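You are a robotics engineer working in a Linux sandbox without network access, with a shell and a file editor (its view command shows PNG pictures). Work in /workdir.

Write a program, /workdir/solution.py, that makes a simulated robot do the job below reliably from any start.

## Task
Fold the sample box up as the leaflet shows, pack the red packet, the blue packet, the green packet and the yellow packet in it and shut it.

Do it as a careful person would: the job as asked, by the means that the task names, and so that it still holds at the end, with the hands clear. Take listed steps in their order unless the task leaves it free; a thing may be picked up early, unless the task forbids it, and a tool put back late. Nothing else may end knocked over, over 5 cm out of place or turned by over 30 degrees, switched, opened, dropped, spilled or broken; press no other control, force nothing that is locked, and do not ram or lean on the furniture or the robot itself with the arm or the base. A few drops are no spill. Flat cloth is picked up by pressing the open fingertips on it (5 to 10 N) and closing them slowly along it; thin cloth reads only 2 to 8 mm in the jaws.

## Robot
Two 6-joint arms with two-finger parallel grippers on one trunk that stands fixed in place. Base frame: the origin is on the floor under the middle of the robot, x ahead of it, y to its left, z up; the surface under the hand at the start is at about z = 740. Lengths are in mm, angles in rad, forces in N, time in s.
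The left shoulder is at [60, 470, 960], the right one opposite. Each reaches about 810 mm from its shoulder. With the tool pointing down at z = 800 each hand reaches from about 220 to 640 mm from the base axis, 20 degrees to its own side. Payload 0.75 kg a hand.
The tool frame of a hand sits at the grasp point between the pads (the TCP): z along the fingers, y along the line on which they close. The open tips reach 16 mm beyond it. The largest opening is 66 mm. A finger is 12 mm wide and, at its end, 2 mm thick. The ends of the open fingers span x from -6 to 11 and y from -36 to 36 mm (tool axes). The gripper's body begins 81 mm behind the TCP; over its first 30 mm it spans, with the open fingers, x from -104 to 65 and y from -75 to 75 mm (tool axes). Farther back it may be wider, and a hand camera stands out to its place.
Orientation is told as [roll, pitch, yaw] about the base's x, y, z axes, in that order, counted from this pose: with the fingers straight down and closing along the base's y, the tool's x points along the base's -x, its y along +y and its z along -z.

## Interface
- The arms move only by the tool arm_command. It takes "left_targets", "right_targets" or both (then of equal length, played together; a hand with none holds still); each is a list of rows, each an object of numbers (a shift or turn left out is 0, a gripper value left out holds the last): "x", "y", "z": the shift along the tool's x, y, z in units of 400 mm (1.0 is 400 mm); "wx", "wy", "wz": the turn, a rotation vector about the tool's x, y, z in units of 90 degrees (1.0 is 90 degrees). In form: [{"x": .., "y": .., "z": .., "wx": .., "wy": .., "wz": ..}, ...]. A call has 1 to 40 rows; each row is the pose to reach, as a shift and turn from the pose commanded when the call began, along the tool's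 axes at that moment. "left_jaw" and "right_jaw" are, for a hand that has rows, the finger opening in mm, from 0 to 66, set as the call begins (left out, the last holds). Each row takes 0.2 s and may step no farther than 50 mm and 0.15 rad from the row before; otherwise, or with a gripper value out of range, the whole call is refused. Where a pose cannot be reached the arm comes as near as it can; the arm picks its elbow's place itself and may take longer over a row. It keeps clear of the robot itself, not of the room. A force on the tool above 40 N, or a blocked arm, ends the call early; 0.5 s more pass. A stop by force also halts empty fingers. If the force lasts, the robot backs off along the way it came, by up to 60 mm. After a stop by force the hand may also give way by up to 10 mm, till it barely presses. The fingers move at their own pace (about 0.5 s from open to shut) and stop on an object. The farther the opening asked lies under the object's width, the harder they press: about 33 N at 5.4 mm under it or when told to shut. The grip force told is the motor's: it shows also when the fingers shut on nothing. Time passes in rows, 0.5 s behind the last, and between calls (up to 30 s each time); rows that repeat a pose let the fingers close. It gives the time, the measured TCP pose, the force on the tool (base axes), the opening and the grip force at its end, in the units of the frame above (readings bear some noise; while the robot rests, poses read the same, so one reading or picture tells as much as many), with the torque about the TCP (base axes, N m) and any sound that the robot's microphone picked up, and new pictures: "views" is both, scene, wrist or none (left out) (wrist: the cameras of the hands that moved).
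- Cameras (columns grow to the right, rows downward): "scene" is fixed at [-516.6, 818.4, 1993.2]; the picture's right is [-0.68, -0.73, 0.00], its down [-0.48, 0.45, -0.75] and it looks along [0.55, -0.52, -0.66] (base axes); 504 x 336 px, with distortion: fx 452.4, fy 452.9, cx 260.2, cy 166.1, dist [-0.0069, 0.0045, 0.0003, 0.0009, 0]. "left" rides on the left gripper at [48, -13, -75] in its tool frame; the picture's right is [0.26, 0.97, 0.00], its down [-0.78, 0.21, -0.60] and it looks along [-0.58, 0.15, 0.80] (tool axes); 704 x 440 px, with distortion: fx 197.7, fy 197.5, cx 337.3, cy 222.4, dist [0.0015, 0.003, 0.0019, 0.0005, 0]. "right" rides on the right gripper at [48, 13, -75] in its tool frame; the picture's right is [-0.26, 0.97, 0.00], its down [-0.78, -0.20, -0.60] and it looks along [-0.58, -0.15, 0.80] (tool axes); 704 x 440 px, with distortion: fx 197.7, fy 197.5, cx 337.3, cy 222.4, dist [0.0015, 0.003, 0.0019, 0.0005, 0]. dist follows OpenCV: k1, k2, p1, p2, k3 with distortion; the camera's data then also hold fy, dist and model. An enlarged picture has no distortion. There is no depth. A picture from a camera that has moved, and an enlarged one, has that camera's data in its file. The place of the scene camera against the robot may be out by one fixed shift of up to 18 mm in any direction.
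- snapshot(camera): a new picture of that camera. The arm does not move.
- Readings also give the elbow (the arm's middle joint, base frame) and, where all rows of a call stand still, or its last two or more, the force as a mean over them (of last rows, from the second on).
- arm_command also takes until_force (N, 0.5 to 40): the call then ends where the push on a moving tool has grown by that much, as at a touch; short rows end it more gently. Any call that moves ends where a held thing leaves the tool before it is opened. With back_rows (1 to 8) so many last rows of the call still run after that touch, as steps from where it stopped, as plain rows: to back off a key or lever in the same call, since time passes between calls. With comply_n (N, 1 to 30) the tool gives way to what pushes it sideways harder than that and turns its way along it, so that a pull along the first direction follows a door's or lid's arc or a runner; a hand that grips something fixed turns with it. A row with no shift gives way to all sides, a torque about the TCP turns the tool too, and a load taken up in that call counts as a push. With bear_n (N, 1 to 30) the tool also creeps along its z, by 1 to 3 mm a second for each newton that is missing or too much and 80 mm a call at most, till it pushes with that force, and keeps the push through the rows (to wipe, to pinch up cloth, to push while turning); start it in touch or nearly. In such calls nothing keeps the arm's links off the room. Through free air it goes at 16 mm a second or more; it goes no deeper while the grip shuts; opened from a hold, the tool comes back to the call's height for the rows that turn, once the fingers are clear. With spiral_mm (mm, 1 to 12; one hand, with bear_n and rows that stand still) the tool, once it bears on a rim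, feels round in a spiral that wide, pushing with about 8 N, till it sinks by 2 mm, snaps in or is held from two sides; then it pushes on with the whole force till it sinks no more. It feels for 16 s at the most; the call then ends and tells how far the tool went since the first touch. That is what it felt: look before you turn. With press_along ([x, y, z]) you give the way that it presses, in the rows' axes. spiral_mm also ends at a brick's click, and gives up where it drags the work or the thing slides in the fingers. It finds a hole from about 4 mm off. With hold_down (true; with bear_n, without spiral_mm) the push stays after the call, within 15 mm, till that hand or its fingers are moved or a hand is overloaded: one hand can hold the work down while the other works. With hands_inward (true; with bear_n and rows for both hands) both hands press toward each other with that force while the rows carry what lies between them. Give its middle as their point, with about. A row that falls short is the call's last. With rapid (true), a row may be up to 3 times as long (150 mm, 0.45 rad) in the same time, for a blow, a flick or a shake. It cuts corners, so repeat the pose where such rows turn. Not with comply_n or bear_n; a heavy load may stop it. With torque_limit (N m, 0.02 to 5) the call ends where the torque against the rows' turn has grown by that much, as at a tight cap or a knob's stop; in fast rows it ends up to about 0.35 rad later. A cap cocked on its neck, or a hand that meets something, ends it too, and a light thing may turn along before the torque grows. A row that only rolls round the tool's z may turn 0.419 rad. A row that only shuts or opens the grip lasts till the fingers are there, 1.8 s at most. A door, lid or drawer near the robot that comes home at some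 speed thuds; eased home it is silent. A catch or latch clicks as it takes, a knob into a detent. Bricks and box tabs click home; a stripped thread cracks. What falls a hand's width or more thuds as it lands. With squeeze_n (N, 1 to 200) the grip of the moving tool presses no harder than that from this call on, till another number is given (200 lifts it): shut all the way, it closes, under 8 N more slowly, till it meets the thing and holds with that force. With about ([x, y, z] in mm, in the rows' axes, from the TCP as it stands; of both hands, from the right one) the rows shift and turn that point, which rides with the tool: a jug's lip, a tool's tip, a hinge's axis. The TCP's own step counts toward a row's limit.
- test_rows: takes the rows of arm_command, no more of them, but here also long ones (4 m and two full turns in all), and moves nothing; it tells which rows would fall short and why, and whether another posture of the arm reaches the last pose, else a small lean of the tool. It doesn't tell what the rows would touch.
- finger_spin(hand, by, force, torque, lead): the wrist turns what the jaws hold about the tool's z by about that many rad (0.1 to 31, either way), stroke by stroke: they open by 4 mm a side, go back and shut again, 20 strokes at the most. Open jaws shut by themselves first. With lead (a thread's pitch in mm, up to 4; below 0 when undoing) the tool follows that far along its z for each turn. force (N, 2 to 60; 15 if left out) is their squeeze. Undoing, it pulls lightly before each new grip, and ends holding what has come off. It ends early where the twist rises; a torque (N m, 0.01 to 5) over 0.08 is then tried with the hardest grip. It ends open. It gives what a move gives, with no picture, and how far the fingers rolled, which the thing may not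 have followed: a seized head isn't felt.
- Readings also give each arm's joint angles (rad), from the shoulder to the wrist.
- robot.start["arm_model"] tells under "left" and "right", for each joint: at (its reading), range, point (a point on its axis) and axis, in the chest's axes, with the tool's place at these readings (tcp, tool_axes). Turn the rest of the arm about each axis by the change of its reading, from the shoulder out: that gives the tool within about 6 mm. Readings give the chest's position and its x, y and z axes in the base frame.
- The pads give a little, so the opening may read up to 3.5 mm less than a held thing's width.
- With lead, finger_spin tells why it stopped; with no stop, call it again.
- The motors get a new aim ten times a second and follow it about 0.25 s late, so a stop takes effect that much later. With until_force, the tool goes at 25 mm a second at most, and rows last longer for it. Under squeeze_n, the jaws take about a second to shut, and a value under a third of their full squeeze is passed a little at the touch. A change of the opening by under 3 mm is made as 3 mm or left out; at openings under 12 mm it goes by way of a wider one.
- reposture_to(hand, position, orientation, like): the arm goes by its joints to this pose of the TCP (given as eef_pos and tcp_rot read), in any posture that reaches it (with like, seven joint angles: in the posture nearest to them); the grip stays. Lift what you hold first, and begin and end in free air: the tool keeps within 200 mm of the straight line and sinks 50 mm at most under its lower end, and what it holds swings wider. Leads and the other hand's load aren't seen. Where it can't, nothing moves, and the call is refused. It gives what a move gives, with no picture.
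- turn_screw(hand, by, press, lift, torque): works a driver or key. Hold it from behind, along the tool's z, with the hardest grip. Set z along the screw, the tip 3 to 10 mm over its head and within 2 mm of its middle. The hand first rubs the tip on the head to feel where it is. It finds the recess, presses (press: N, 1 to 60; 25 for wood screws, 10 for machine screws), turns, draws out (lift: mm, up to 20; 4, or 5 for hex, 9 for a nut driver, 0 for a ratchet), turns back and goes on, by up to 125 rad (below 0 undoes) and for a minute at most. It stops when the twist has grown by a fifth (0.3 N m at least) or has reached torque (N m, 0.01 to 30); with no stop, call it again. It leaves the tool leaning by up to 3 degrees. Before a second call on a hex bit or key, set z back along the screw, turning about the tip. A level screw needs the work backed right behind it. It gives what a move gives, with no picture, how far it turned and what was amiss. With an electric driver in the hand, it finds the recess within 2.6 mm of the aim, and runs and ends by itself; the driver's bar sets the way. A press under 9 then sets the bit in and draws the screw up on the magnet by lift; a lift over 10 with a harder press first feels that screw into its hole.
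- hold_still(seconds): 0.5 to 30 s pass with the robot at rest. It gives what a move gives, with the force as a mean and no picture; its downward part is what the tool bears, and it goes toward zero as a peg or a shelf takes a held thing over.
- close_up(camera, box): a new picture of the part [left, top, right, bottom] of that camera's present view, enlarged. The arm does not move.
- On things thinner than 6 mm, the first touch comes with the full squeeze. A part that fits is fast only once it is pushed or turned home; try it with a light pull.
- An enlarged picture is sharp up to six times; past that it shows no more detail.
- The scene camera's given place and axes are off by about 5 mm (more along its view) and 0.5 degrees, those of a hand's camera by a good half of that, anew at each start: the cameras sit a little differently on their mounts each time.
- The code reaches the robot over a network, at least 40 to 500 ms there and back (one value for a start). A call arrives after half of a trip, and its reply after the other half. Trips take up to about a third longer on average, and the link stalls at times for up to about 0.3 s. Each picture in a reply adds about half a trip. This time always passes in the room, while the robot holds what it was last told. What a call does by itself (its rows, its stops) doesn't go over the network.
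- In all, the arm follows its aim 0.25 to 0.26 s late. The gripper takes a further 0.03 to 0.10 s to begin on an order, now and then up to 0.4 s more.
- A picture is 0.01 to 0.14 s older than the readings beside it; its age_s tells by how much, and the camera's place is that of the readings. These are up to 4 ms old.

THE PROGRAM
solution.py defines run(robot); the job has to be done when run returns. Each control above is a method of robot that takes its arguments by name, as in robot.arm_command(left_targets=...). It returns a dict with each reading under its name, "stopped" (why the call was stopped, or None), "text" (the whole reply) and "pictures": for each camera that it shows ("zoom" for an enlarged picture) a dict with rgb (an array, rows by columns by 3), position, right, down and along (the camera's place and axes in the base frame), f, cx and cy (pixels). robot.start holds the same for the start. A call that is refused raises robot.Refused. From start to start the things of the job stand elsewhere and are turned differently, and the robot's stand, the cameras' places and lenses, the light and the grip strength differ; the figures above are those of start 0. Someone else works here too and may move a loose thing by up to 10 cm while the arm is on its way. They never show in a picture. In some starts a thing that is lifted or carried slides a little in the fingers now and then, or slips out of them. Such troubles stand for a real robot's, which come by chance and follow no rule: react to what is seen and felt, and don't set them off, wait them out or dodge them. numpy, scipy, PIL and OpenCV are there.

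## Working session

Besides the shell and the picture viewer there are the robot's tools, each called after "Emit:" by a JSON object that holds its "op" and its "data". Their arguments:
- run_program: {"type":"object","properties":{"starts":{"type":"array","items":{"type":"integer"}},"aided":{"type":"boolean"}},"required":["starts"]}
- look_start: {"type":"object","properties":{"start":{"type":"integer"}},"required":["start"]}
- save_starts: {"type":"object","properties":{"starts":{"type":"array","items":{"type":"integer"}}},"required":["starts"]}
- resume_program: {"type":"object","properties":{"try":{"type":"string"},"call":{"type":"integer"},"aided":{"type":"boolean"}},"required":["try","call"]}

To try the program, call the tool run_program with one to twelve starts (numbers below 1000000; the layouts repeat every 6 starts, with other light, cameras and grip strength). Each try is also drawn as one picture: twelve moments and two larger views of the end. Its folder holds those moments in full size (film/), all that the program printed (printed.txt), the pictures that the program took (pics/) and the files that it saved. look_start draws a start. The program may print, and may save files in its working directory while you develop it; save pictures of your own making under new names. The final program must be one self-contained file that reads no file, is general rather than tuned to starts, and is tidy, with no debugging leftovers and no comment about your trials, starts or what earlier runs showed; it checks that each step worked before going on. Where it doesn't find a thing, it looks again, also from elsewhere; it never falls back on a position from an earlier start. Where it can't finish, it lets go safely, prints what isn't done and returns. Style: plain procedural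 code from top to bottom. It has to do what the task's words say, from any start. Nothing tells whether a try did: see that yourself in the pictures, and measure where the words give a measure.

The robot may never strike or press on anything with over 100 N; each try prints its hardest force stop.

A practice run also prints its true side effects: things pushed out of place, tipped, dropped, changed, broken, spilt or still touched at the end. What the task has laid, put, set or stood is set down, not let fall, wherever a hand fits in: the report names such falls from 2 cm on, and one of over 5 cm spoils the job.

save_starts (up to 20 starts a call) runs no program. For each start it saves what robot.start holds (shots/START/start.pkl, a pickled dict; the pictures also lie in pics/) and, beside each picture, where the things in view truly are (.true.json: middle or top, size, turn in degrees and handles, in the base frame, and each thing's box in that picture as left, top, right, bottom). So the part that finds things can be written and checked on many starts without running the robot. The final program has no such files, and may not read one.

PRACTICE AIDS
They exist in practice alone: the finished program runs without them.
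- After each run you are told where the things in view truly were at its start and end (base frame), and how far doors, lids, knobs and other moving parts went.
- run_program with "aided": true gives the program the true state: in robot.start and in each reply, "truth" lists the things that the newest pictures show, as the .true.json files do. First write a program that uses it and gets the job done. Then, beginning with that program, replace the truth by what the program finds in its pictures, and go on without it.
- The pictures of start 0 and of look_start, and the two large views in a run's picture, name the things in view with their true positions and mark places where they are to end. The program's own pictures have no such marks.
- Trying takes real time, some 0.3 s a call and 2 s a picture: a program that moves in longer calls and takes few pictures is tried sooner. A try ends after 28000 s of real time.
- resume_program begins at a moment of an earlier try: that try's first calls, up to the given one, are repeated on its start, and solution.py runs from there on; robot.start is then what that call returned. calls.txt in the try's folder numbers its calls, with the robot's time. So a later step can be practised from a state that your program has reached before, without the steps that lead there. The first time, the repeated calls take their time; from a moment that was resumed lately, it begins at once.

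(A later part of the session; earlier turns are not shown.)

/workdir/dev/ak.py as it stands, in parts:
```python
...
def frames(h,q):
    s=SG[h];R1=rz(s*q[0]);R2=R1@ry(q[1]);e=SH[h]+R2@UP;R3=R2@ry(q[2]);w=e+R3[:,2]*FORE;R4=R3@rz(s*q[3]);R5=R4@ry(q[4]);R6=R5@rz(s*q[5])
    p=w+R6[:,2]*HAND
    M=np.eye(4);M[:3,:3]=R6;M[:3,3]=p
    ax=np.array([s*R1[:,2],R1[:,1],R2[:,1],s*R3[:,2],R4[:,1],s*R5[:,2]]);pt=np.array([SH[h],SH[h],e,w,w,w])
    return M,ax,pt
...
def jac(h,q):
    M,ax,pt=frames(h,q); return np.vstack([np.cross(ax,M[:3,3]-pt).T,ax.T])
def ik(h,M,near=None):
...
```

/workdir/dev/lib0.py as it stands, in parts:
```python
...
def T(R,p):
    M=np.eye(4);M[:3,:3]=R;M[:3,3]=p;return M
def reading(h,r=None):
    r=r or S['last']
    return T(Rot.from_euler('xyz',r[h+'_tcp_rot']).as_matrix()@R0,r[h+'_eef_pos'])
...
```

Emit:
{"op": "run_program", "data": {"starts": [1,2,3], "aided": true}}

```text
start 1: the program ran to its end; ended at 182 s after 86 calls; force stops 0; side effects: none; picture: runs/006_start1/film.png
truly, at the start (base frame, mm): sample box middle [414.0, 0.0, 741.0], turned 2.0 degrees; red packet middle [400.0, -215.0, 753.0], turned 3.0 degrees; sample box inside top [413.0, 2.0, 743.0], turned 2.0 degrees; blue packet middle [336.0, -303.0, 753.0], turned 5.0 degrees; green packet middle [517.0, -230.0, 753.0], turned -2.0 degrees; yellow packet middle [477.0, -335.0, 753.0], turned 14.0 degrees; sample box left side middle [287.0, -4.0, 741.0], turned to 0.0 degrees (shut 90.0, open 0.0); sample box back wall middle [410.0, 107.0, 741.0], turned to -0.0 degrees (shut 90.0, open 0.0); sample box left back ear middle [283.0, 102.0, 741.0], turned to 0.0 degrees (shut 90.0, open 0.0); sample box front wall middle [417.0, -106.0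, 741.0], turned to -0.0 degrees (shut 90.0, open 0.0); sample box left front ear middle [291.0, -111.0, 741.0], turned to -0.0 degrees (shut 90.0, open 0.0); sample box wall top middle [418.0, -135.0, 741.0], turned to -0.0 degrees (shut 90.0, open 0.0); sample box right side middle [540.0, 5.0, 741.0], turned to 0.0 degrees (shut 90.0, open 0.0); sample box lid middle [406.0, 209.0, 741.0], turned to 0.0 degrees (shut 90.0, open 0.0); sample box inner wall middle [419.0, -162.0, 741.0], turned to -0.0 degrees (shut 90.0, open 0.0); sample box left lid wing middle [290.0, 208.0, 741.0], turned to 0.0 degrees (shut 90.0, open 0.0)
truly, at the end (base frame, mm): sample box middle [412.0, -1.0, 742.0], turned 2.0 degrees; red packet middle [400.0, -215.0, 753.0], turned 3.0 degrees; sample box inside top [412.0, 1.0, 743.0], turned 2.0 degrees; blue packet middle [336.0, -303.0, 753.0], turned 5.0 degrees; green packet middle [517.0, -230.0, 753.0], turned -2.0 degrees; yellow packet middle [477.0, -335.0, 753.0], turned 14.0 degrees; sample box front wall middle [415.0, -108.0, 742.0], turned to 0.0 degrees (shut 90.0, open 0.0); sample box wall top middle [416.0, -136.0, 742.0], turned to -0.0 degrees (shut 90.0, open 0.0); sample box inner wall middle [417.0, -164.0, 742.0], turned to -0.0 degrees (shut 90.0, open 0.0); sample box left front ear middle [289.0, -112.0, 742.0], turned to 0.0 degrees (shut 90.0, open 0.0); sample box right front ear middle [542.0, -104.0, 742.0], turned to 0.0 degrees (shut 90.0, open 0.0); sample box left side middle [285.0, -5.0, 742.0], turned to 0.0 degrees (shut 90.0, open 0.0); sample box right side middle [539.0, 3.0, 742.0], turned to 0.0 degrees (shut 90.0, open 0.0); sample box back wall middle [409.0, 106.0, 741.0], turned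 to -0.0 degrees (shut 90.0, open 0.0); sample box left back ear middle [282.0, 101.0, 742.0], turned to 0.0 degrees (shut 90.0, open 0.0); sample box right back ear middle [535.0, 109.0, 742.0], turned to 0.0 degrees (shut 90.0, open 0.0)
truly, parts that move: sample box left side turns from 90 (shut) to 0 (open) degrees: 0 at the start, 0 to 0 on the way, 0 at the end; sample box back wall turns from 90 (shut) to 0 (open) degrees: -0 at the start, -0 to -0 on the way, -0 at the end; sample box left back ear turns from 90 (shut) to 0 (open) degrees: 0 at the start, 0 to 0 on the way, 0 at the end; sample box front wall turns from 90 (shut) to 0 (open) degrees: -0 at the start, -0 to -0 on the way, 0 at the end; sample box left front ear turns from 90 (shut) to 0 (open) degrees: -0 at the start, -0 to -0 on the way, 0 at the end; sample box wall top turns from 90 (shut) to 0 (open) degrees: -0 at the start, -0 to -0 on the way, -0 at the end; sample box right side turns from 90 (shut) to 0 (open) degrees: 0 at the start, 0 to 0 on the way, 0 at the end; sample box lid turns from 90 (shut) to 0 (open) degrees: 0 at the start, 0 to 0 on the way, 0 at the end

start 2: the program ran to its end; ended at 155 s after 86 calls; force stops 0; side effects: none; picture: runs/006_start2/film.png
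truly, at the start (base frame, mm): sample box middle [459.0, 32.0, 741.0], turned 0.0 degrees; red packet middle [394.0, -263.0, 753.0], turned 4.0 degrees; sample box inside top [459.0, 34.0, 743.0], turned 0.0 degrees; blue packet middle [415.0, -341.0, 753.0], turned -5.0 degrees; green packet middle [582.0, -241.0, 753.0], turned 7.0 degrees; yellow packet middle [524.0, -324.0, 753.0], turned 4.0 degrees; sample box left side middle [333.0, 32.0, 741.0], turned to 0.0 degrees (shut 90.0, open 0.0); sample box left front ear middle [333.0, -76.0, 741.0], turned to -0.0 degrees (shut 90.0, open 0.0); sample box left back ear middle [333.0, 138.0, 741.0], turned to 0.0 degrees (shut 90.0, open 0.0); sample box front wall middle [460.0, -75.0, 741.0], turned to -0.0 degrees (shut 90.0, open 0.0); sample box wall top middle [460.0, -103.0, 741.0], turned to -0.0 degrees (shut 90.0, open 0.0); sample box back wall middle [459.0, 139.0, 741.0], turned to -0.0 degrees (shut 90.0, open 0.0); sample box inner wall middle [460.0, -131.0, 741.0], turned to -0.0 degrees (shut 90.0, open 0.0); sample box right side middle [586.0, 32.0, 741.0], turned to 0.0 degrees (shut 90.0, open 0.0); sample box left lid wing middle [343.0, 243.0, 741.0], turned to 0.0 degrees (shut 90.0, open 0.0); sample box right front ear middle [586.0, -75.0, 741.0], turned to -0.0 degrees (shut 90.0, open 0.0)
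truly, at the end (base frame, mm): sample box middle [459.0, 32.0, 741.0], turned 0.0 degrees; red packet middle [394.0, -263.0, 753.0], turned 4.0 degrees; sample box inside top [459.0, 34.0, 743.0], turned 0.0 degrees; blue packet middle [415.0, -341.0, 753.0], turned -5.0 degrees; green packet middle [582.0, -241.0, 753.0], turned 7.0 degrees; yellow packet middle [524.0, -324.0, 753.0], turned 4.0 degrees; sample box left side middle [333.0, 32.0, 741.0], turned to 0.0 degrees (shut 90.0, open 0.0); sample box left back ear middle [333.0, 138.0, 741.0], turned to 0.0 degrees (shut 90.0, open 0.0); sample box left front ear middle [333.0, -76.0, 741.0], turned to -0.0 degrees (shut 90.0, open 0.0); sample box back wall middle [459.0, 139.0, 741.0], turned to -0.0 degrees (shut 90.0, open 0.0); sample box front wall middle [460.0, -75.0, 741.0], turned to -0.0 degrees (shut 90.0, open 0.0); sample box left lid wing middle [343.0, 243.0, 741.0], turned to 0.0 degrees (shut 90.0, open 0.0); sample box wall top middle [460.0, -103.0, 741.0], turned to -0.0 degrees (shut 90.0, open 0.0); sample box inner wall middle [460.0, -131.0, 741.0], turned to -0.0 degrees (shut 90.0, open 0.0); sample box lid middle [459.0, 240.0, 741.0], turned to 0.0 degrees (shut 90.0, open 0.0); sample box lid flap middle [459.0, 337.0, 741.0], turned to 0.0 degrees (shut 90.0, open 0.0)
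truly, parts that move: sample box left side turns from 90 (shut) to 0 (open) degrees: 0 at the start, 0 to 0 on the way, 0 at the end; sample box left front ear turns from 90 (shut) to 0 (open) degrees: -0 at the start, -0 to -0 on the way, -0 at the end; sample box left back ear turns from 90 (shut) to 0 (open) degrees: 0 at the start, 0 to 0 on the way, 0 at the end; sample box front wall turns from 90 (shut) to 0 (open) degrees: -0 at the start, -0 to -0 on the way, -0 at the end; sample box wall top turns from 90 (shut) to 0 (open) degrees: -0 at the start, -0 to -0 on the way, -0 at the end; sample box back wall turns from 90 (shut) to 0 (open) degrees: -0 at the start, -0 to -0 on the way, -0 at the end; sample box inner wall turns from 90 (shut) to 0 (open) degrees: -0 at the start, -0 to -0 on the way, -0 at the end; sample box right side turns from 90 (shut) to 0 (open) degrees: 0 at the start, 0 to 0 on the way, 0 at the end

start 3: the program ran to its end; ended at 139 s after 86 calls; force stops 0; side effects: none; picture: runs/006_start3/film.png
truly, at the start (base frame, mm): sample box middle [424.0, -20.0, 741.0], turned -6.0 degrees; red packet middle [396.0, -264.0, 753.0], turned -5.0 degrees; sample box inside top [424.0, -19.0, 743.0], turned -6.0 degrees; blue packet middle [323.0, -343.0, 753.0], turned 10.0 degrees; green packet middle [527.0, -253.0, 753.0], turned 28.0 degrees; yellow packet middle [515.0, -344.0, 753.0], turned 9.0 degrees; sample box left side middle [298.0, -8.0, 741.0], turned to 0.0 degrees (shut 90.0, open 0.0); sample box left front ear middle [288.0, -115.0, 741.0], turned to -0.0 degrees (shut 90.0, open 0.0); sample box left back ear middle [309.0, 98.0, 741.0], turned to 0.0 degrees (shut 90.0, open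 0.0); sample box front wall middle [414.0, -126.0, 741.0], turned to -0.0 degrees (shut 90.0, open 0.0); sample box back wall middle [435.0, 86.0, 741.0], turned to -0.0 degrees (shut 90.0, open 0.0); sample box wall top middle [411.0, -155.0, 741.0], turned to -0.0 degrees (shut 90.0, open 0.0); sample box inner wall middle [408.0, -182.0, 741.0], turned to -0.0 degrees (shut 90.0, open 0.0); sample box left lid wing middle [329.0, 202.0, 741.0], turned to 0.0 degrees (shut 90.0, open 0.0); sample box lid middle [445.0, 187.0, 741.0], turned to 0.0 degrees (shut 90.0, open 0.0); sample box right side middle [550.0, -33.0, 741.0], turned to 0.0 degrees (shut 90.0, open 0.0)
truly, at the end (base frame, mm): sample box middle [424.0, -20.0, 741.0], turned -6.0 degrees; red packet middle [396.0, -264.0, 753.0], turned -5.0 degrees; sample box inside top [424.0, -19.0, 743.0], turned -6.0 degrees; blue packet middle [323.0, -343.0, 753.0], turned 10.0 degrees; green packet middle [527.0, -253.0, 753.0], turned 28.0 degrees; yellow packet middle [515.0, -344.0, 753.0], turned 9.0 degrees; sample box front wall middle [414.0, -126.0, 741.0], turned to -0.0 degrees (shut 90.0, open 0.0); sample box wall top middle [411.0, -155.0, 741.0], turned to -0.0 degrees (shut 90.0, open 0.0); sample box inner wall middle [408.0, -182.0, 741.0], turned to -0.0 degrees (shut 90.0, open 0.0); sample box right front ear middle [540.0, -140.0, 741.0], turned to -0.0 degrees (shut 90.0, open 0.0); sample box right side middle [550.0, -33.0, 741.0], turned to 0.0 degrees (shut 90.0, open 0.0); sample box left front ear middle [288.0, -115.0, 741.0], turned to -0.0 degrees (shut 90.0, open 0.0); sample box left side middle [298.0, -8.0, 741.0], turned to 0.0 degrees (shut 90.0, open 0.0); sample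 box back wall middle [435.0, 86.0, 741.0], turned to -0.0 degrees (shut 90.0, open 0.0); sample box right back ear middle [561.0, 73.0, 741.0], turned to 0.0 degrees (shut 90.0, open 0.0); sample box lid middle [445.0, 187.0, 741.0], turned to 0.0 degrees (shut 90.0, open 0.0)
truly, parts that move: sample box left side turns from 90 (shut) to 0 (open) degrees: 0 at the start, 0 to 0 on the way, 0 at the end; sample box left front ear turns from 90 (shut) to 0 (open) degrees: -0 at the start, -0 to -0 on the way, -0 at the end; sample box left back ear turns from 90 (shut) to 0 (open) degrees: 0 at the start, 0 to 0 on the way, 0 at the end; sample box front wall turns from 90 (shut) to 0 (open) degrees: -0 at the start, -0 to -0 on the way, -0 at the end; sample box back wall turns from 90 (shut) to 0 (open) degrees: -0 at the start, -0 to -0 on the way, -0 at the end; sample box wall top turns from 90 (shut) to 0 (open) degrees: -0 at the start, -0 to -0 on the way, -0 at the end; sample box inner wall turns from 90 (shut) to 0 (open) degrees: -0 at the start, -0 to -0 on the way, -0 at the end; sample box left lid wing turns from 90 (shut) to 0 (open) degrees: 0 at the start, 0 to 0 on the way, 0 at the end
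```

```bash
cd /workdir; ls -la --time-style=full-iso runs/*/log.pkl
```

```text
-rw-r--r-- 1 agent agent 41839650 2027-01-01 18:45:09.504640512 +0000 runs/006_start1/log.pkl
-rw-r--r-- 1 agent agent 41840305 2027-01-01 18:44:52.216639977 +0000 runs/006_start2/log.pkl
-rw-r--r-- 1 agent agent 41839336 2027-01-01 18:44:44.740639746 +0000 runs/006_start3/log.pkl
```

```bash
cd /workdir && cat > dev/an1.py <<'E'
import sys,pickle;sys.path.insert(0,'/workdir/dev')
from lib0 import *
from ak import *
from scipy.optimize import least_squares
np.set_printoptions(precision=2,suppress=True,linewidth=200)
for s in(1,2,3):
  log=pickle.load(open(f'runs/006_start{s}/log.pkl','rb'))
  for h in('left','right'):
    L=[l for l in log if l['h']==h]
    qr=np.array([ik(h,reading(h,l['r']),np.array(l['r'][h+'_joint angles'])[[0,1,3,4,5,6]]) for l in L])
    qj=np.array([np.array(l['r'][h+'_joint angles'])[[0,1,3,4,5,6]] for l in L])
    sm=np.array([l['kind']=='small' for l in L])
    sg=np.sign(np.vstack([qr[:1]*0,np.diff(qr,axis=0)]))
    def lag(g):
        G=T(Rot.from_rotvec(g[:3]/1000).as_matrix(),[0,0,0]);p0=L[0]['cmd'][:3,3];G[:3,3]=p0-G[:3,:3]@p0+g[3:6]
        return np.array([(ik(h,G@l['cmd'],q) if ik(h,G@l['cmd'],q) is not None else q)-q for l,q in zip(L,qr)])*1000
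    def res(x): return (lag(x)[sm]-sg[sm]*x[6:12]).ravel()
    x=least_squares(res,np.zeros(12),loss='soft_l1',f_scale=2).x
    x0=np.r_[np.zeros(6),x[6:]]
    print(s,h,'ikerr',np.abs(qr-qj).mean(0)*1000,'start rot',L[0]['r'][h+'_tcp_rot'])
    print('   G',x[:6],'dead',x[6:],'rms',res(x).reshape(-1,6).std(0),'noG mean',res(x0).reshape(-1,6).mean(0),'std',res(x0).reshape(-1,6).std(0))
    tau=np.array([jac(h,q).T@np.r_[np.array(l['r'][h+'_force'])/1000,l['r'][h+'_torque']] for l,q in zip(L,qr)])
    lg=lag(x0)
    print('   kp',np.array([np.polyfit(lg[sm,j]/1000,tau[sm,j],1)[0] for j in range(6)]),'off',np.array([np.polyfit(lg[sm,j]/1000,tau[sm,j],1)[1] for j in range(6)]),'corr',np.array([np.corrcoef(lg[sm,j],tau[sm,j])[0,1] for j in range(6)]))
    if s==2 and h=='left':
        for i in range(len(L)): 
            if sm[i]: print(sg[i].astype(int),lg[i].round(0),tau[i])
E
python3 dev/an1.py
```

```text
1 left ikerr [0.56 0.56 1.15 1.34 1.05 1.67] start rot [0.023, 0.014, -0.005]
   G [-3.93 -0.6  -0.07 -0.03 -0.13  0.59] dead [ 4.23 10.22  6.61  2.14  2.03  7.46] rms [3.18 8.03 5.85 6.99 5.69 7.65] noG mean [-0.13 -0.28 -2.76 -3.48  1.04  0.62] std [3.13 7.95 6.06 7.73 5.94 8.3 ]
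   kp [-40.7  -42.6  -94.48  -2.52 -54.7   -2.25] off [-0.03 -0.01 -0.38 -0.02 -0.16  0.01] corr [-0.56 -0.6  -0.68 -0.18 -0.41 -0.44]
1 right ikerr [0.45 0.7  0.99 1.3  1.19 1.76] start rot [-0.007, 0.017, 0.002]
   G [-12.87  -1.18  -1.62   0.34   0.21  -0.58] dead [ 2.24 13.26  8.65 -0.2   1.55  3.38] rms [2.19 8.   6.72 6.93 4.23 6.79] noG mean [ 0.57 -9.17 -0.05 15.48 -3.45 -7.49] std [2.39 8.61 6.85 7.17 4.16 7.41]
   kp [-36.44 -31.26 -77.14  -1.59  24.24  -3.38] off [ 0.13 -0.1   0.08  0.02  0.1  -0.03] corr [-0.31 -0.55 -0.65 -0.11  0.12 -0.51]
2 left ikerr [0.44 0.74 1.15 0.83 1.21 1.58] start rot [0.021, 0.014, -0.005]
   G [-5.75  2.48  1.4   0.23 -0.43  1.29] dead [ 4.51 13.7   5.57  2.75  0.59  3.85] rms [ 2.93 13.13 11.85  4.09  7.15  4.11] noG mean [ 0.38 -1.76 -0.37 -5.37 -2.02  3.01] std [ 2.89 13.21 12.28  5.35  7.47  5.35]
   kp [-24.   -33.71 -36.01  -5.59 -10.19  -6.01] off [ 0.02  0.29  0.1  -0.03 -0.05  0.02] corr [-0.31 -0.65 -0.38 -0.27 -0.09 -0.74]
[-1 -1 -1  1  1 -1] [ -1. -20.   4.  -1.  -6.   1.] [-0.12  1.04 -0.05 -0.02 -0.49  0.05]
[ 1 -1 -1  1  1 -1] [ -0.   3.  -6.   8.  -6. -10.] [-0.78  0.32  1.22 -0.11  0.91  0.06]
[ 1 -1  1  1 -1 -1] [  4. -14.   2.  -4.  -3.  -3.] [ 0.45  0.55 -0.9   0.07 -0.97  0.05]
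[-1 -1 -1  1 -1 -1] [ -4. -15. -15.  -5.  -0.  -6.] [ 0.56  1.22  0.46  0.22 -0.14 -0.02]
[ 1 -1  1  1  1  1] [ 7. 12.  8. -4.  3.  5.] [-0.27 -0.66 -0.65 -0.23 -0.18 -0.08]
[-1  1  1  1 -1 -1] [-7. 11.  9. -4.  1. -2.] [-0.04 -0.84 -0.74 -0.05 -0.2   0.02]
[ 1 -1  1 -1 -1 -1] [ -0. -19.   8.  -2.  -5.  -8.] [ 0.74 -0.43 -2.18  0.13 -1.96  0.08]
[ 1  1 -1  1 -1 -1] [  6.   3.   4.  -4. -12.  -1.] [-0.39  0.73  2.19  0.06  1.88  0.08]
[-1  1  1 -1 -1 -1] [-4. 15.  4. -5.  3.  0.] [ 0.16 -1.1  -0.94  0.24 -0.24  0.07]
[-1 -1 -1  1  1 -1] [ -4. -15. -11.  -6.  -0.  -1.] [ 0.02  1.75  0.87 -0.16 -0.1   0.02]
[-1 -1 -1  1 -1  1] [ -6. -16. -13.   5.  -4.   3.] [ 0.26  0.96  0.04  0.05 -0.32 -0.02]
[-1  1 -1 -1  1  1] [ -2.  21. -29.  -0.   8.   2.] [-0.5   0.62  1.89 -0.09  1.42 -0.01]
[-1 -1  1 -1 -1  1] [ -1.  -5.   5. -17.   1.  18.] [-0.28  0.01 -1.51 -0.05 -0.83 -0.06]
[ 1  1 -1  1  1  1] [ 6. 15. -8. -7.  1. 14.] [ 0.13  0.38  2.06 -0.21  1.03 -0.07]
[-1  1  1  1  1  1] [ -9.  17.  -3. -12.   8.  13.] [ 0.4  -0.49 -0.44  0.01 -0.15 -0.09]
[-1  1 -1  1 -1  1] [ -6. -13.  -1.  -9. -11.  10.] [ 0.1   1.16  1.07 -0.08  0.38 -0.05]
[ 1 -1  1  1  1 -1] [ 10. -14.  12.  -3.  -5.   5.] [-0.52  0.33 -1.65  0.   -1.23  0.02]
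[ 1 -1  1  1  1  1] [11.  9.  8.  2. -1. 14.] [-0.27 -0.7  -0.93 -0.08 -0.42 -0.09]
[ 1 -1  1  1  1 -1] [  1. -19.  -1.   2.   6.  -8.] [ 0.11  0.16 -2.02 -0.   -1.66  0.03]
[-1 -1 -1 -1 -1 -1] [ -1. -12. -28. -10.   1.   2.] [-0.07  1.74  0.89  0.11  0.19  0.08]
[-1 -1 -1 -1  1 -1] [ -3. -11. -15. -12.   3.  10.] [ 0.79  1.03  0.54  0.18  0.1  -0.01]
[-1  1  1  1 -1 -1] [ -6.  12.   0. -12.   7.   2.] [ 0.27 -1.04 -1.    0.06 -0.31  0.03]
[ 1 -1 -1  1  1 -1] [  4. -25.   6.  -9.  -7.   1.] [0.16 1.54 0.62 0.1  0.05 0.03]
[ 1  1 -1  1  1  1] [ 3.  7. -3.  0. -4.  3.] [-0.86  0.53  1.96 -0.14  1.14 -0.09]
[ 1  1 -1  1 -1 -1] [  3. -24.  19.   3. -19.  -9.] [-0.16  1.11  1.34 -0.12  0.83  0.07]
[ 1 -1 -1  1  1 -1] [  7. -42.  32.   3. -23.  -6.] [-0.06  1.47  0.48 -0.05 -0.33  0.08]
[-1 -1 -1 -1  1 -1] [ -4. -11. -12.  -5.  -0.  -1.] [-0.05  0.96  0.3   0.04 -0.12  0.09]
[ 1  1 -1  1  1 -1] [  7.  21. -22.  -2.   9.  -1.] [ 0.6   0.23  1.55 -0.01  1.04  0.03]
2 right ikerr [0.58 0.52 0.94 1.   1.08 1.44] start rot [-0.01, 0.018, 0.002]
   G [-13.61  -1.91  -1.27   1.22   0.35  -0.  ] dead [ 3.16 12.73  9.58  2.86  2.3   4.09] rms [3.16 9.38 7.37 5.01 5.27 5.17] noG mean [  0.63 -13.94   5.07  11.84  -7.15  -3.6 ] std [2.94 9.61 7.39 4.16 5.17 4.5 ]
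   kp [ -0.29 -32.29 -89.66   1.49 -59.82  -4.71] off [ 0.03 -0.02  0.64 -0.04 -0.41 -0.02] corr [-0.   -0.5  -0.72  0.06 -0.37 -0.6 ]
3 left ikerr [0.4  0.75 1.16 0.9  1.07 1.23] start rot [0.021, 0.01, -0.005]
   G [-0.03  4.74 -0.07 -0.28 -0.41 -0.97] dead [ 2.81 12.2   8.44  1.65  2.99  5.25] rms [1.63 4.58 4.37 6.11 3.91 4.41] noG mean [-0.36 -3.45 -0.49 -4.62 -2.19  1.61] std [1.62 4.58 4.37 5.67 3.94 4.51]
   kp [ -29.93  -42.49 -102.58   -9.02   -0.55   -5.51] off [-0.09  0.05  0.02 -0.06 -0.04  0.02] corr [-0.28 -0.59 -0.82 -0.55 -0.   -0.61]
3 right ikerr [0.55 0.81 1.01 1.29 0.96 2.08] start rot [-0.006, 0.021, 0.001]
   G [-16.94  -1.09   0.37   1.3    0.81   0.04] dead [ 3.79 12.97  8.63  3.14  1.3   4.29] rms [1.91 7.98 4.02 6.32 3.55 4.18] noG mean [  0.78 -13.02   1.96  15.37  -3.76  -6.3 ] std [2.33 9.02 4.89 4.43 3.76 4.86]
   kp [ -15.37  -29.44 -124.5    -0.93  -10.79   -6.36] off [-0.03 -0.2   0.17 -0.01 -0.22 -0.05] corr [-0.19 -0.48 -0.86 -0.03 -0.05 -0.67]
```

```bash
cd /workdir && cat > dev/an2.py <<'E'
import sys,pickle;sys.path.insert(0,'/workdir/dev')
from lib0 import *
from ak import *
from scipy.optimize import least_squares
np.set_printoptions(precision=1,suppress=True,linewidth=200)
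def grav(h,q):
    M,ax,pt=frames(h,q)
    coms=[(0.6*pt[2]+0.4*pt[1],0.8,2),(0.5*(pt[2]+pt[3]),0.75,3),(pt[3]+M[:3,2]*90,0.8,6)]
    return np.array([sum(np.cross(c-pt[j],[0,0,-9.81*m])@ax[j]/1000 for c,m,n in coms if j<n) for j in range(6)])
for s in(1,2,3):
  log=pickle.load(open(f'runs/006_start{s}/log.pkl','rb'))
  for h in('left','right'):
    L=[l for l in log if l['h']==h]
    qr=np.array([ik(h,reading(h,l['r']),np.array(l['r'][h+'_joint angles'])[[0,1,3,4,5,6]]) for l in L])
    sm=np.array([l['kind']=='small' for l in L])&(qr[:,2]>0.55)
    dq=np.vstack([qr[:1]*0,np.diff(qr,axis=0)]);sg=np.sign(dq);W=(np.abs(dq)>0.008)[sm]
    tg=np.array([grav(h,q) for q in qr])
    def lag(g):
        G=T(Rot.from_rotvec(g[:3]/1000).as_matrix(),[0,0,0]);p0=L[0]['cmd'][:3,3];G[:3,3]=p0-G[:3,:3]@p0+g[3:6]
        return np.array([(ik(h,G@l['cmd'],q) if ik(h,G@l['cmd'],q) is not None else q)-q for l,q in zip(L,qr)])*1000
    def res(x): return ((lag(x)[sm]-sg[sm]*x[6:12]+tg[sm]*x[12:18])*W).ravel()
    x=least_squares(lambda x:np.r_[res(x),x[:6]*.05,x[12:]*0.05],np.zeros(18),loss='soft_l1',f_scale=2).x
    print(s,h,'G',x[:6],'dead',x[6:12],'sag',x[12:],'rms',res(x).reshape(-1,6).std(0))
    if s==3 and h=='left':
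        lg=lag(x)+tg*x[12:18]
        for i in range(len(L)): print(L[i]['kind'][0],(dq[i]*1000).round(0),lg[i].round(0),qr[i],L[i]['r']['t'])
E
python3 dev/an2.py
```

```text
1 left G [-16.5 -10.3  -1.3   0.1  -0.5   7.6] dead [ 4.2 10.3  7.5  2.3  1.8  7.3] sag [-0.   1.4  2.5 12.6 14.7  0. ] rms [3.2 3.1 5.4 6.3 4.8 6.6]
1 right G [ 10.2 -22.3  -1.3   0.4   0.2   8.8] dead [ 2.2 13.9  8.9  1.7  2.3  4.1] sag [ 0.   3.4  3.6 22.  -0.6  0. ] rms [2.3 4.2 6.1 4.3 3.8 4.5]
2 left G [-22.2 -14.2   1.9   1.5  -1.5  12.7] dead [ 4.4 12.5  5.8  2.1 -0.8  3.8] sag [ 0.   2.3  4.2  5.7 -9.5  0. ] rms [ 2.9  4.9 11.   2.8  5.8  4.1]
2 right G [  6.5 -17.3  -1.1   1.2   0.2   7.3] dead [ 3.  14.9  9.3  1.8  2.7  3.9] sag [ 0.   2.8  1.9  9.1 18.1  0. ] rms [2.7 4.1 7.4 2.6 4.3 4.3]
3 left G [-19.7  -9.1  -0.3   0.2  -1.1  10.7] dead [ 2.8 12.8  6.9  1.9  3.3  5.9] sag [ 0.   2.4  2.9 14.9 -2.1  0. ] rms [1.6 2.2 4.2 3.6 3.6 4.1]
s [ 0.  0.  0. -0.  0.  0.] [ 0.  7. -3.  0.  4.  0.] [ 1.1  0.7  0.8 -0.   1.7  1.1] 0.0
b [-195.   47.  303.  -72. -626. -312.] [ -4.  15.   5.   2.  -2. -13.] [ 0.9  0.7  1.1 -0.1  1.1  0.8] 3.3
s [ 38.  -6. -27. -24.  12. -47.] [  2. -10. -15.  -4.   7. -10.] [ 1.   0.7  1.1 -0.1  1.1  0.8] 4.6
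s [-17. -19.   8.  39.  47.   9.] [ -3. -16.  11.   1.  -1.   7.] [ 1.   0.7  1.1 -0.1  1.1  0.8] 5.6
b [-254. -133.  430.  348. -440. -979.] [ -2. -13.   5.   4.   4.  -9.] [ 0.7  0.6  1.5  0.3  0.7 -0.2] 7.5
s [-22.   1.  35. -26. -24. -37.] [-5. 11.  9. -4. -2. -4.] [ 0.7  0.6  1.6  0.3  0.6 -0.2] 8.8
s [-48.  31.  39.  21. -42. -39.] [-3.  9. 13. -2. -7.  1.] [ 0.6  0.6  1.6  0.3  0.6 -0.3] 10.0
b [ 341.  -29. -189. -336.  461.  624.] [ 2.  6. -3. -1. -0.  7.] [ 1.   0.6  1.4 -0.1  1.1  0.3] 12.1
s [ 48.  33. -49. -22. -27.  29.] [ 2. 12. -2. -5. -4.  9.] [ 1.   0.6  1.4 -0.1  1.   0.4] 13.2
s [ 24.  37.  15. -50. -38. -11.] [ 6. 13. 11. -3. -7. -3.] [ 1.   0.6  1.4 -0.1  1.   0.4] 14.3
b [ -51. -144.   66.  468.  -41. -665.] [ -7. -14.   6.   0.  -1.  -0.] [ 1.   0.5  1.4  0.3  1.  -0.3] 16.1
s [-22.   7. -40. -39. -42. -23.] [ -5.  10.  -3.   3.  -4. -10.] [ 1.   0.5  1.4  0.3  0.9 -0.3] 17.2
s [ 25.  31. -51.  34. -16. -49.] [ 0.  9.  1.  1. -8. -6.] [ 1.   0.5  1.3  0.3  0.9 -0.4] 18.3
b [ 132.  175.  -42. -355. -165. 1805.] [  7.  16. -10.  -5.   4.  12.] [ 1.1  0.7  1.3 -0.   0.7  1.4] 21.8
s [-25.  -1.   8. -20. -43.  -5.] [  0. -12.   4.  -7.  -1.  -4.] [ 1.1  0.7  1.3 -0.   0.7  1.4] 22.9
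s [ 36. -37.  41.  17.  36. -42.] [  2. -12.   3.   4.   5.  -7.] [ 1.1  0.7  1.3 -0.   0.7  1.4] 24.2
b [-408.  130. -355.  191.  452. -593.] [  2.  16. -10.   0.   4.   0.] [0.7 0.8 1.  0.2 1.2 0.8] 26.4
s [-40.  -5. -35. -35.  36.  31.] [ -1. -14.  -8.  -2.   4.   5.] [0.7 0.8 1.  0.1 1.2 0.8] 27.7
s [16. -1.  4. 17. 48. 29.] [ 3.  8. 12.  3. -4.  2.] [0.7 0.8 1.  0.2 1.3 0.8] 29.0
b [ 327.  142. -127.  118. -108. -954.] [ 2. 11.  3. -1. -2. -1.] [ 1.   0.9  0.8  0.3  1.2 -0.1] 32.2
s [ 51.  12.  42. -30.  22. -26.] [ 0. 20. -2. -0. 13. -3.] [ 1.1  1.   0.9  0.2  1.2 -0.1] 33.5
s [-48. -13.  23.  45.  60.  12.] [  0. -16.  14.   4.  -2.   7.] [ 1.   0.9  0.9  0.3  1.2 -0.1] 34.5
b [-101. -259.  602.  335. -810.  -37.] [ -4. -14.   8.  -1.   2.   0.] [ 0.9  0.7  1.5  0.6  0.4 -0.2] 36.6
s [ 30. -35. -38. -31.  43. -49.] [  3. -14.  -4.  -9.  -1.   4.] [ 1.   0.7  1.5  0.6  0.5 -0.2] 37.9
s [-31. -25. -39. -52.  34. -16.] [ -5. -12.  -8.   6.   3. -15.] [ 0.9  0.6  1.4  0.5  0.5 -0.2] 39.1
b [-181.  -39. -130. -750.  448. 1867.] [-5. 13. -7.  2.  2.  0.] [ 0.8  0.6  1.3 -0.2  1.   1.6] 42.6
s [ 26.  19. -43. -24. -26. -38.] [  3.  16. -11.  -2.   2.  -8.] [ 0.8  0.6  1.3 -0.2  0.9  1.6] 43.8
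s [-29.  36.  30.  16. -30. -30.] [-4. 15.  5.  6. -0. -9.] [ 0.7  0.6  1.3 -0.2  0.9  1.6] 45.0
b [  192.  -258.   428.   348.   -57. -1739.] [  3. -11.   8.  -1.   1.  -1.] [ 0.9  0.4  1.7  0.1  0.8 -0.2] 48.8
s [ 28. -30. -11.  34.  39. -22.] [  5.  -9. -12.  -2.   3.  -2.] [ 1.   0.4  1.7  0.2  0.9 -0.2] 50.0
s [ 47. -32. -48.  19. -24. -36.] [  3. -11.  -8.   5.  -2. -10.] [ 1.   0.3  1.7  0.2  0.9 -0.2] 51.2
b [-166.   48.  194. -381. -278.  802.] [-4. 13.  4. -3.  5.  6.] [ 0.8  0.4  1.8 -0.2  0.6  0.6] 53.5
s [ 23.  31. -31. -30.  47.  28.] [ 4. 12. -8. -2.  5. -1.] [ 0.9  0.4  1.8 -0.2  0.6  0.6] 54.6
s [ 51. -24. -49. -40. -16. -27.] [  3. -12.  -6.   7.  -4.  -6.] [ 0.9  0.4  1.8 -0.3  0.6  0.6] 55.9
b [ 348.  224. -363. -245.  136.  -74.] [ -0.  13.  -5.   3.   0. -10.] [ 1.3  0.6  1.4 -0.5  0.7  0.5] 57.9
s [ 43.  24.   7. -24. -34.  10.] [ 3. 13. 12. -4. -7. 12.] [ 1.3  0.6  1.4 -0.5  0.7  0.5] 59.2
s [ 37.  39. -22.  32. -30.  43.] [ 4. 13. -6.  2. -3.  7.] [ 1.4  0.7  1.4 -0.5  0.7  0.6] 60.5
b [-243.  -43.  147.  142.  -19.  292.] [ -2. -12.   5.   5.   2.   4.] [ 1.1  0.6  1.5 -0.4  0.7  0.9] 62.6
s [-48.   1.  39. -27.  46. -19.] [-1. 13.  4. -0.  5. -1.] [ 1.1  0.6  1.6 -0.4  0.7  0.8] 63.9
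s [-42.  -1. -20. -39.  24.  43.] [-3. -7. -7.  1.  2.  5.] [ 1.   0.6  1.6 -0.4  0.7  0.9] 65.2
b [ -224.    51.  -373.   545.   224. -1117.] [-3. 12. -5.  1. -1. -5.] [ 0.8  0.7  1.2  0.1  1.  -0.2] 67.0
s [ 29.  -1.  21.  33.  38. -19.] [  2. -11.  10.   0.   1.  -8.] [ 0.8  0.7  1.2  0.1  1.  -0.3] 68.1
s [ 29.   6.  48. -21.  45.  19.] [ 3. 16.  7.  1.  3.  1.] [ 0.9  0.7  1.2  0.1  1.  -0.2] 69.5
3 right G [  3.1 -19.1   0.    0.5  -0.1   7.2] dead [ 4.  13.8  7.5  2.2  2.   4.3] sag [ 0.   3.1  2.3 14.9 -4.3  0. ] rms [1.8 2.1 3.7 2.9 3.4 2.9]
```

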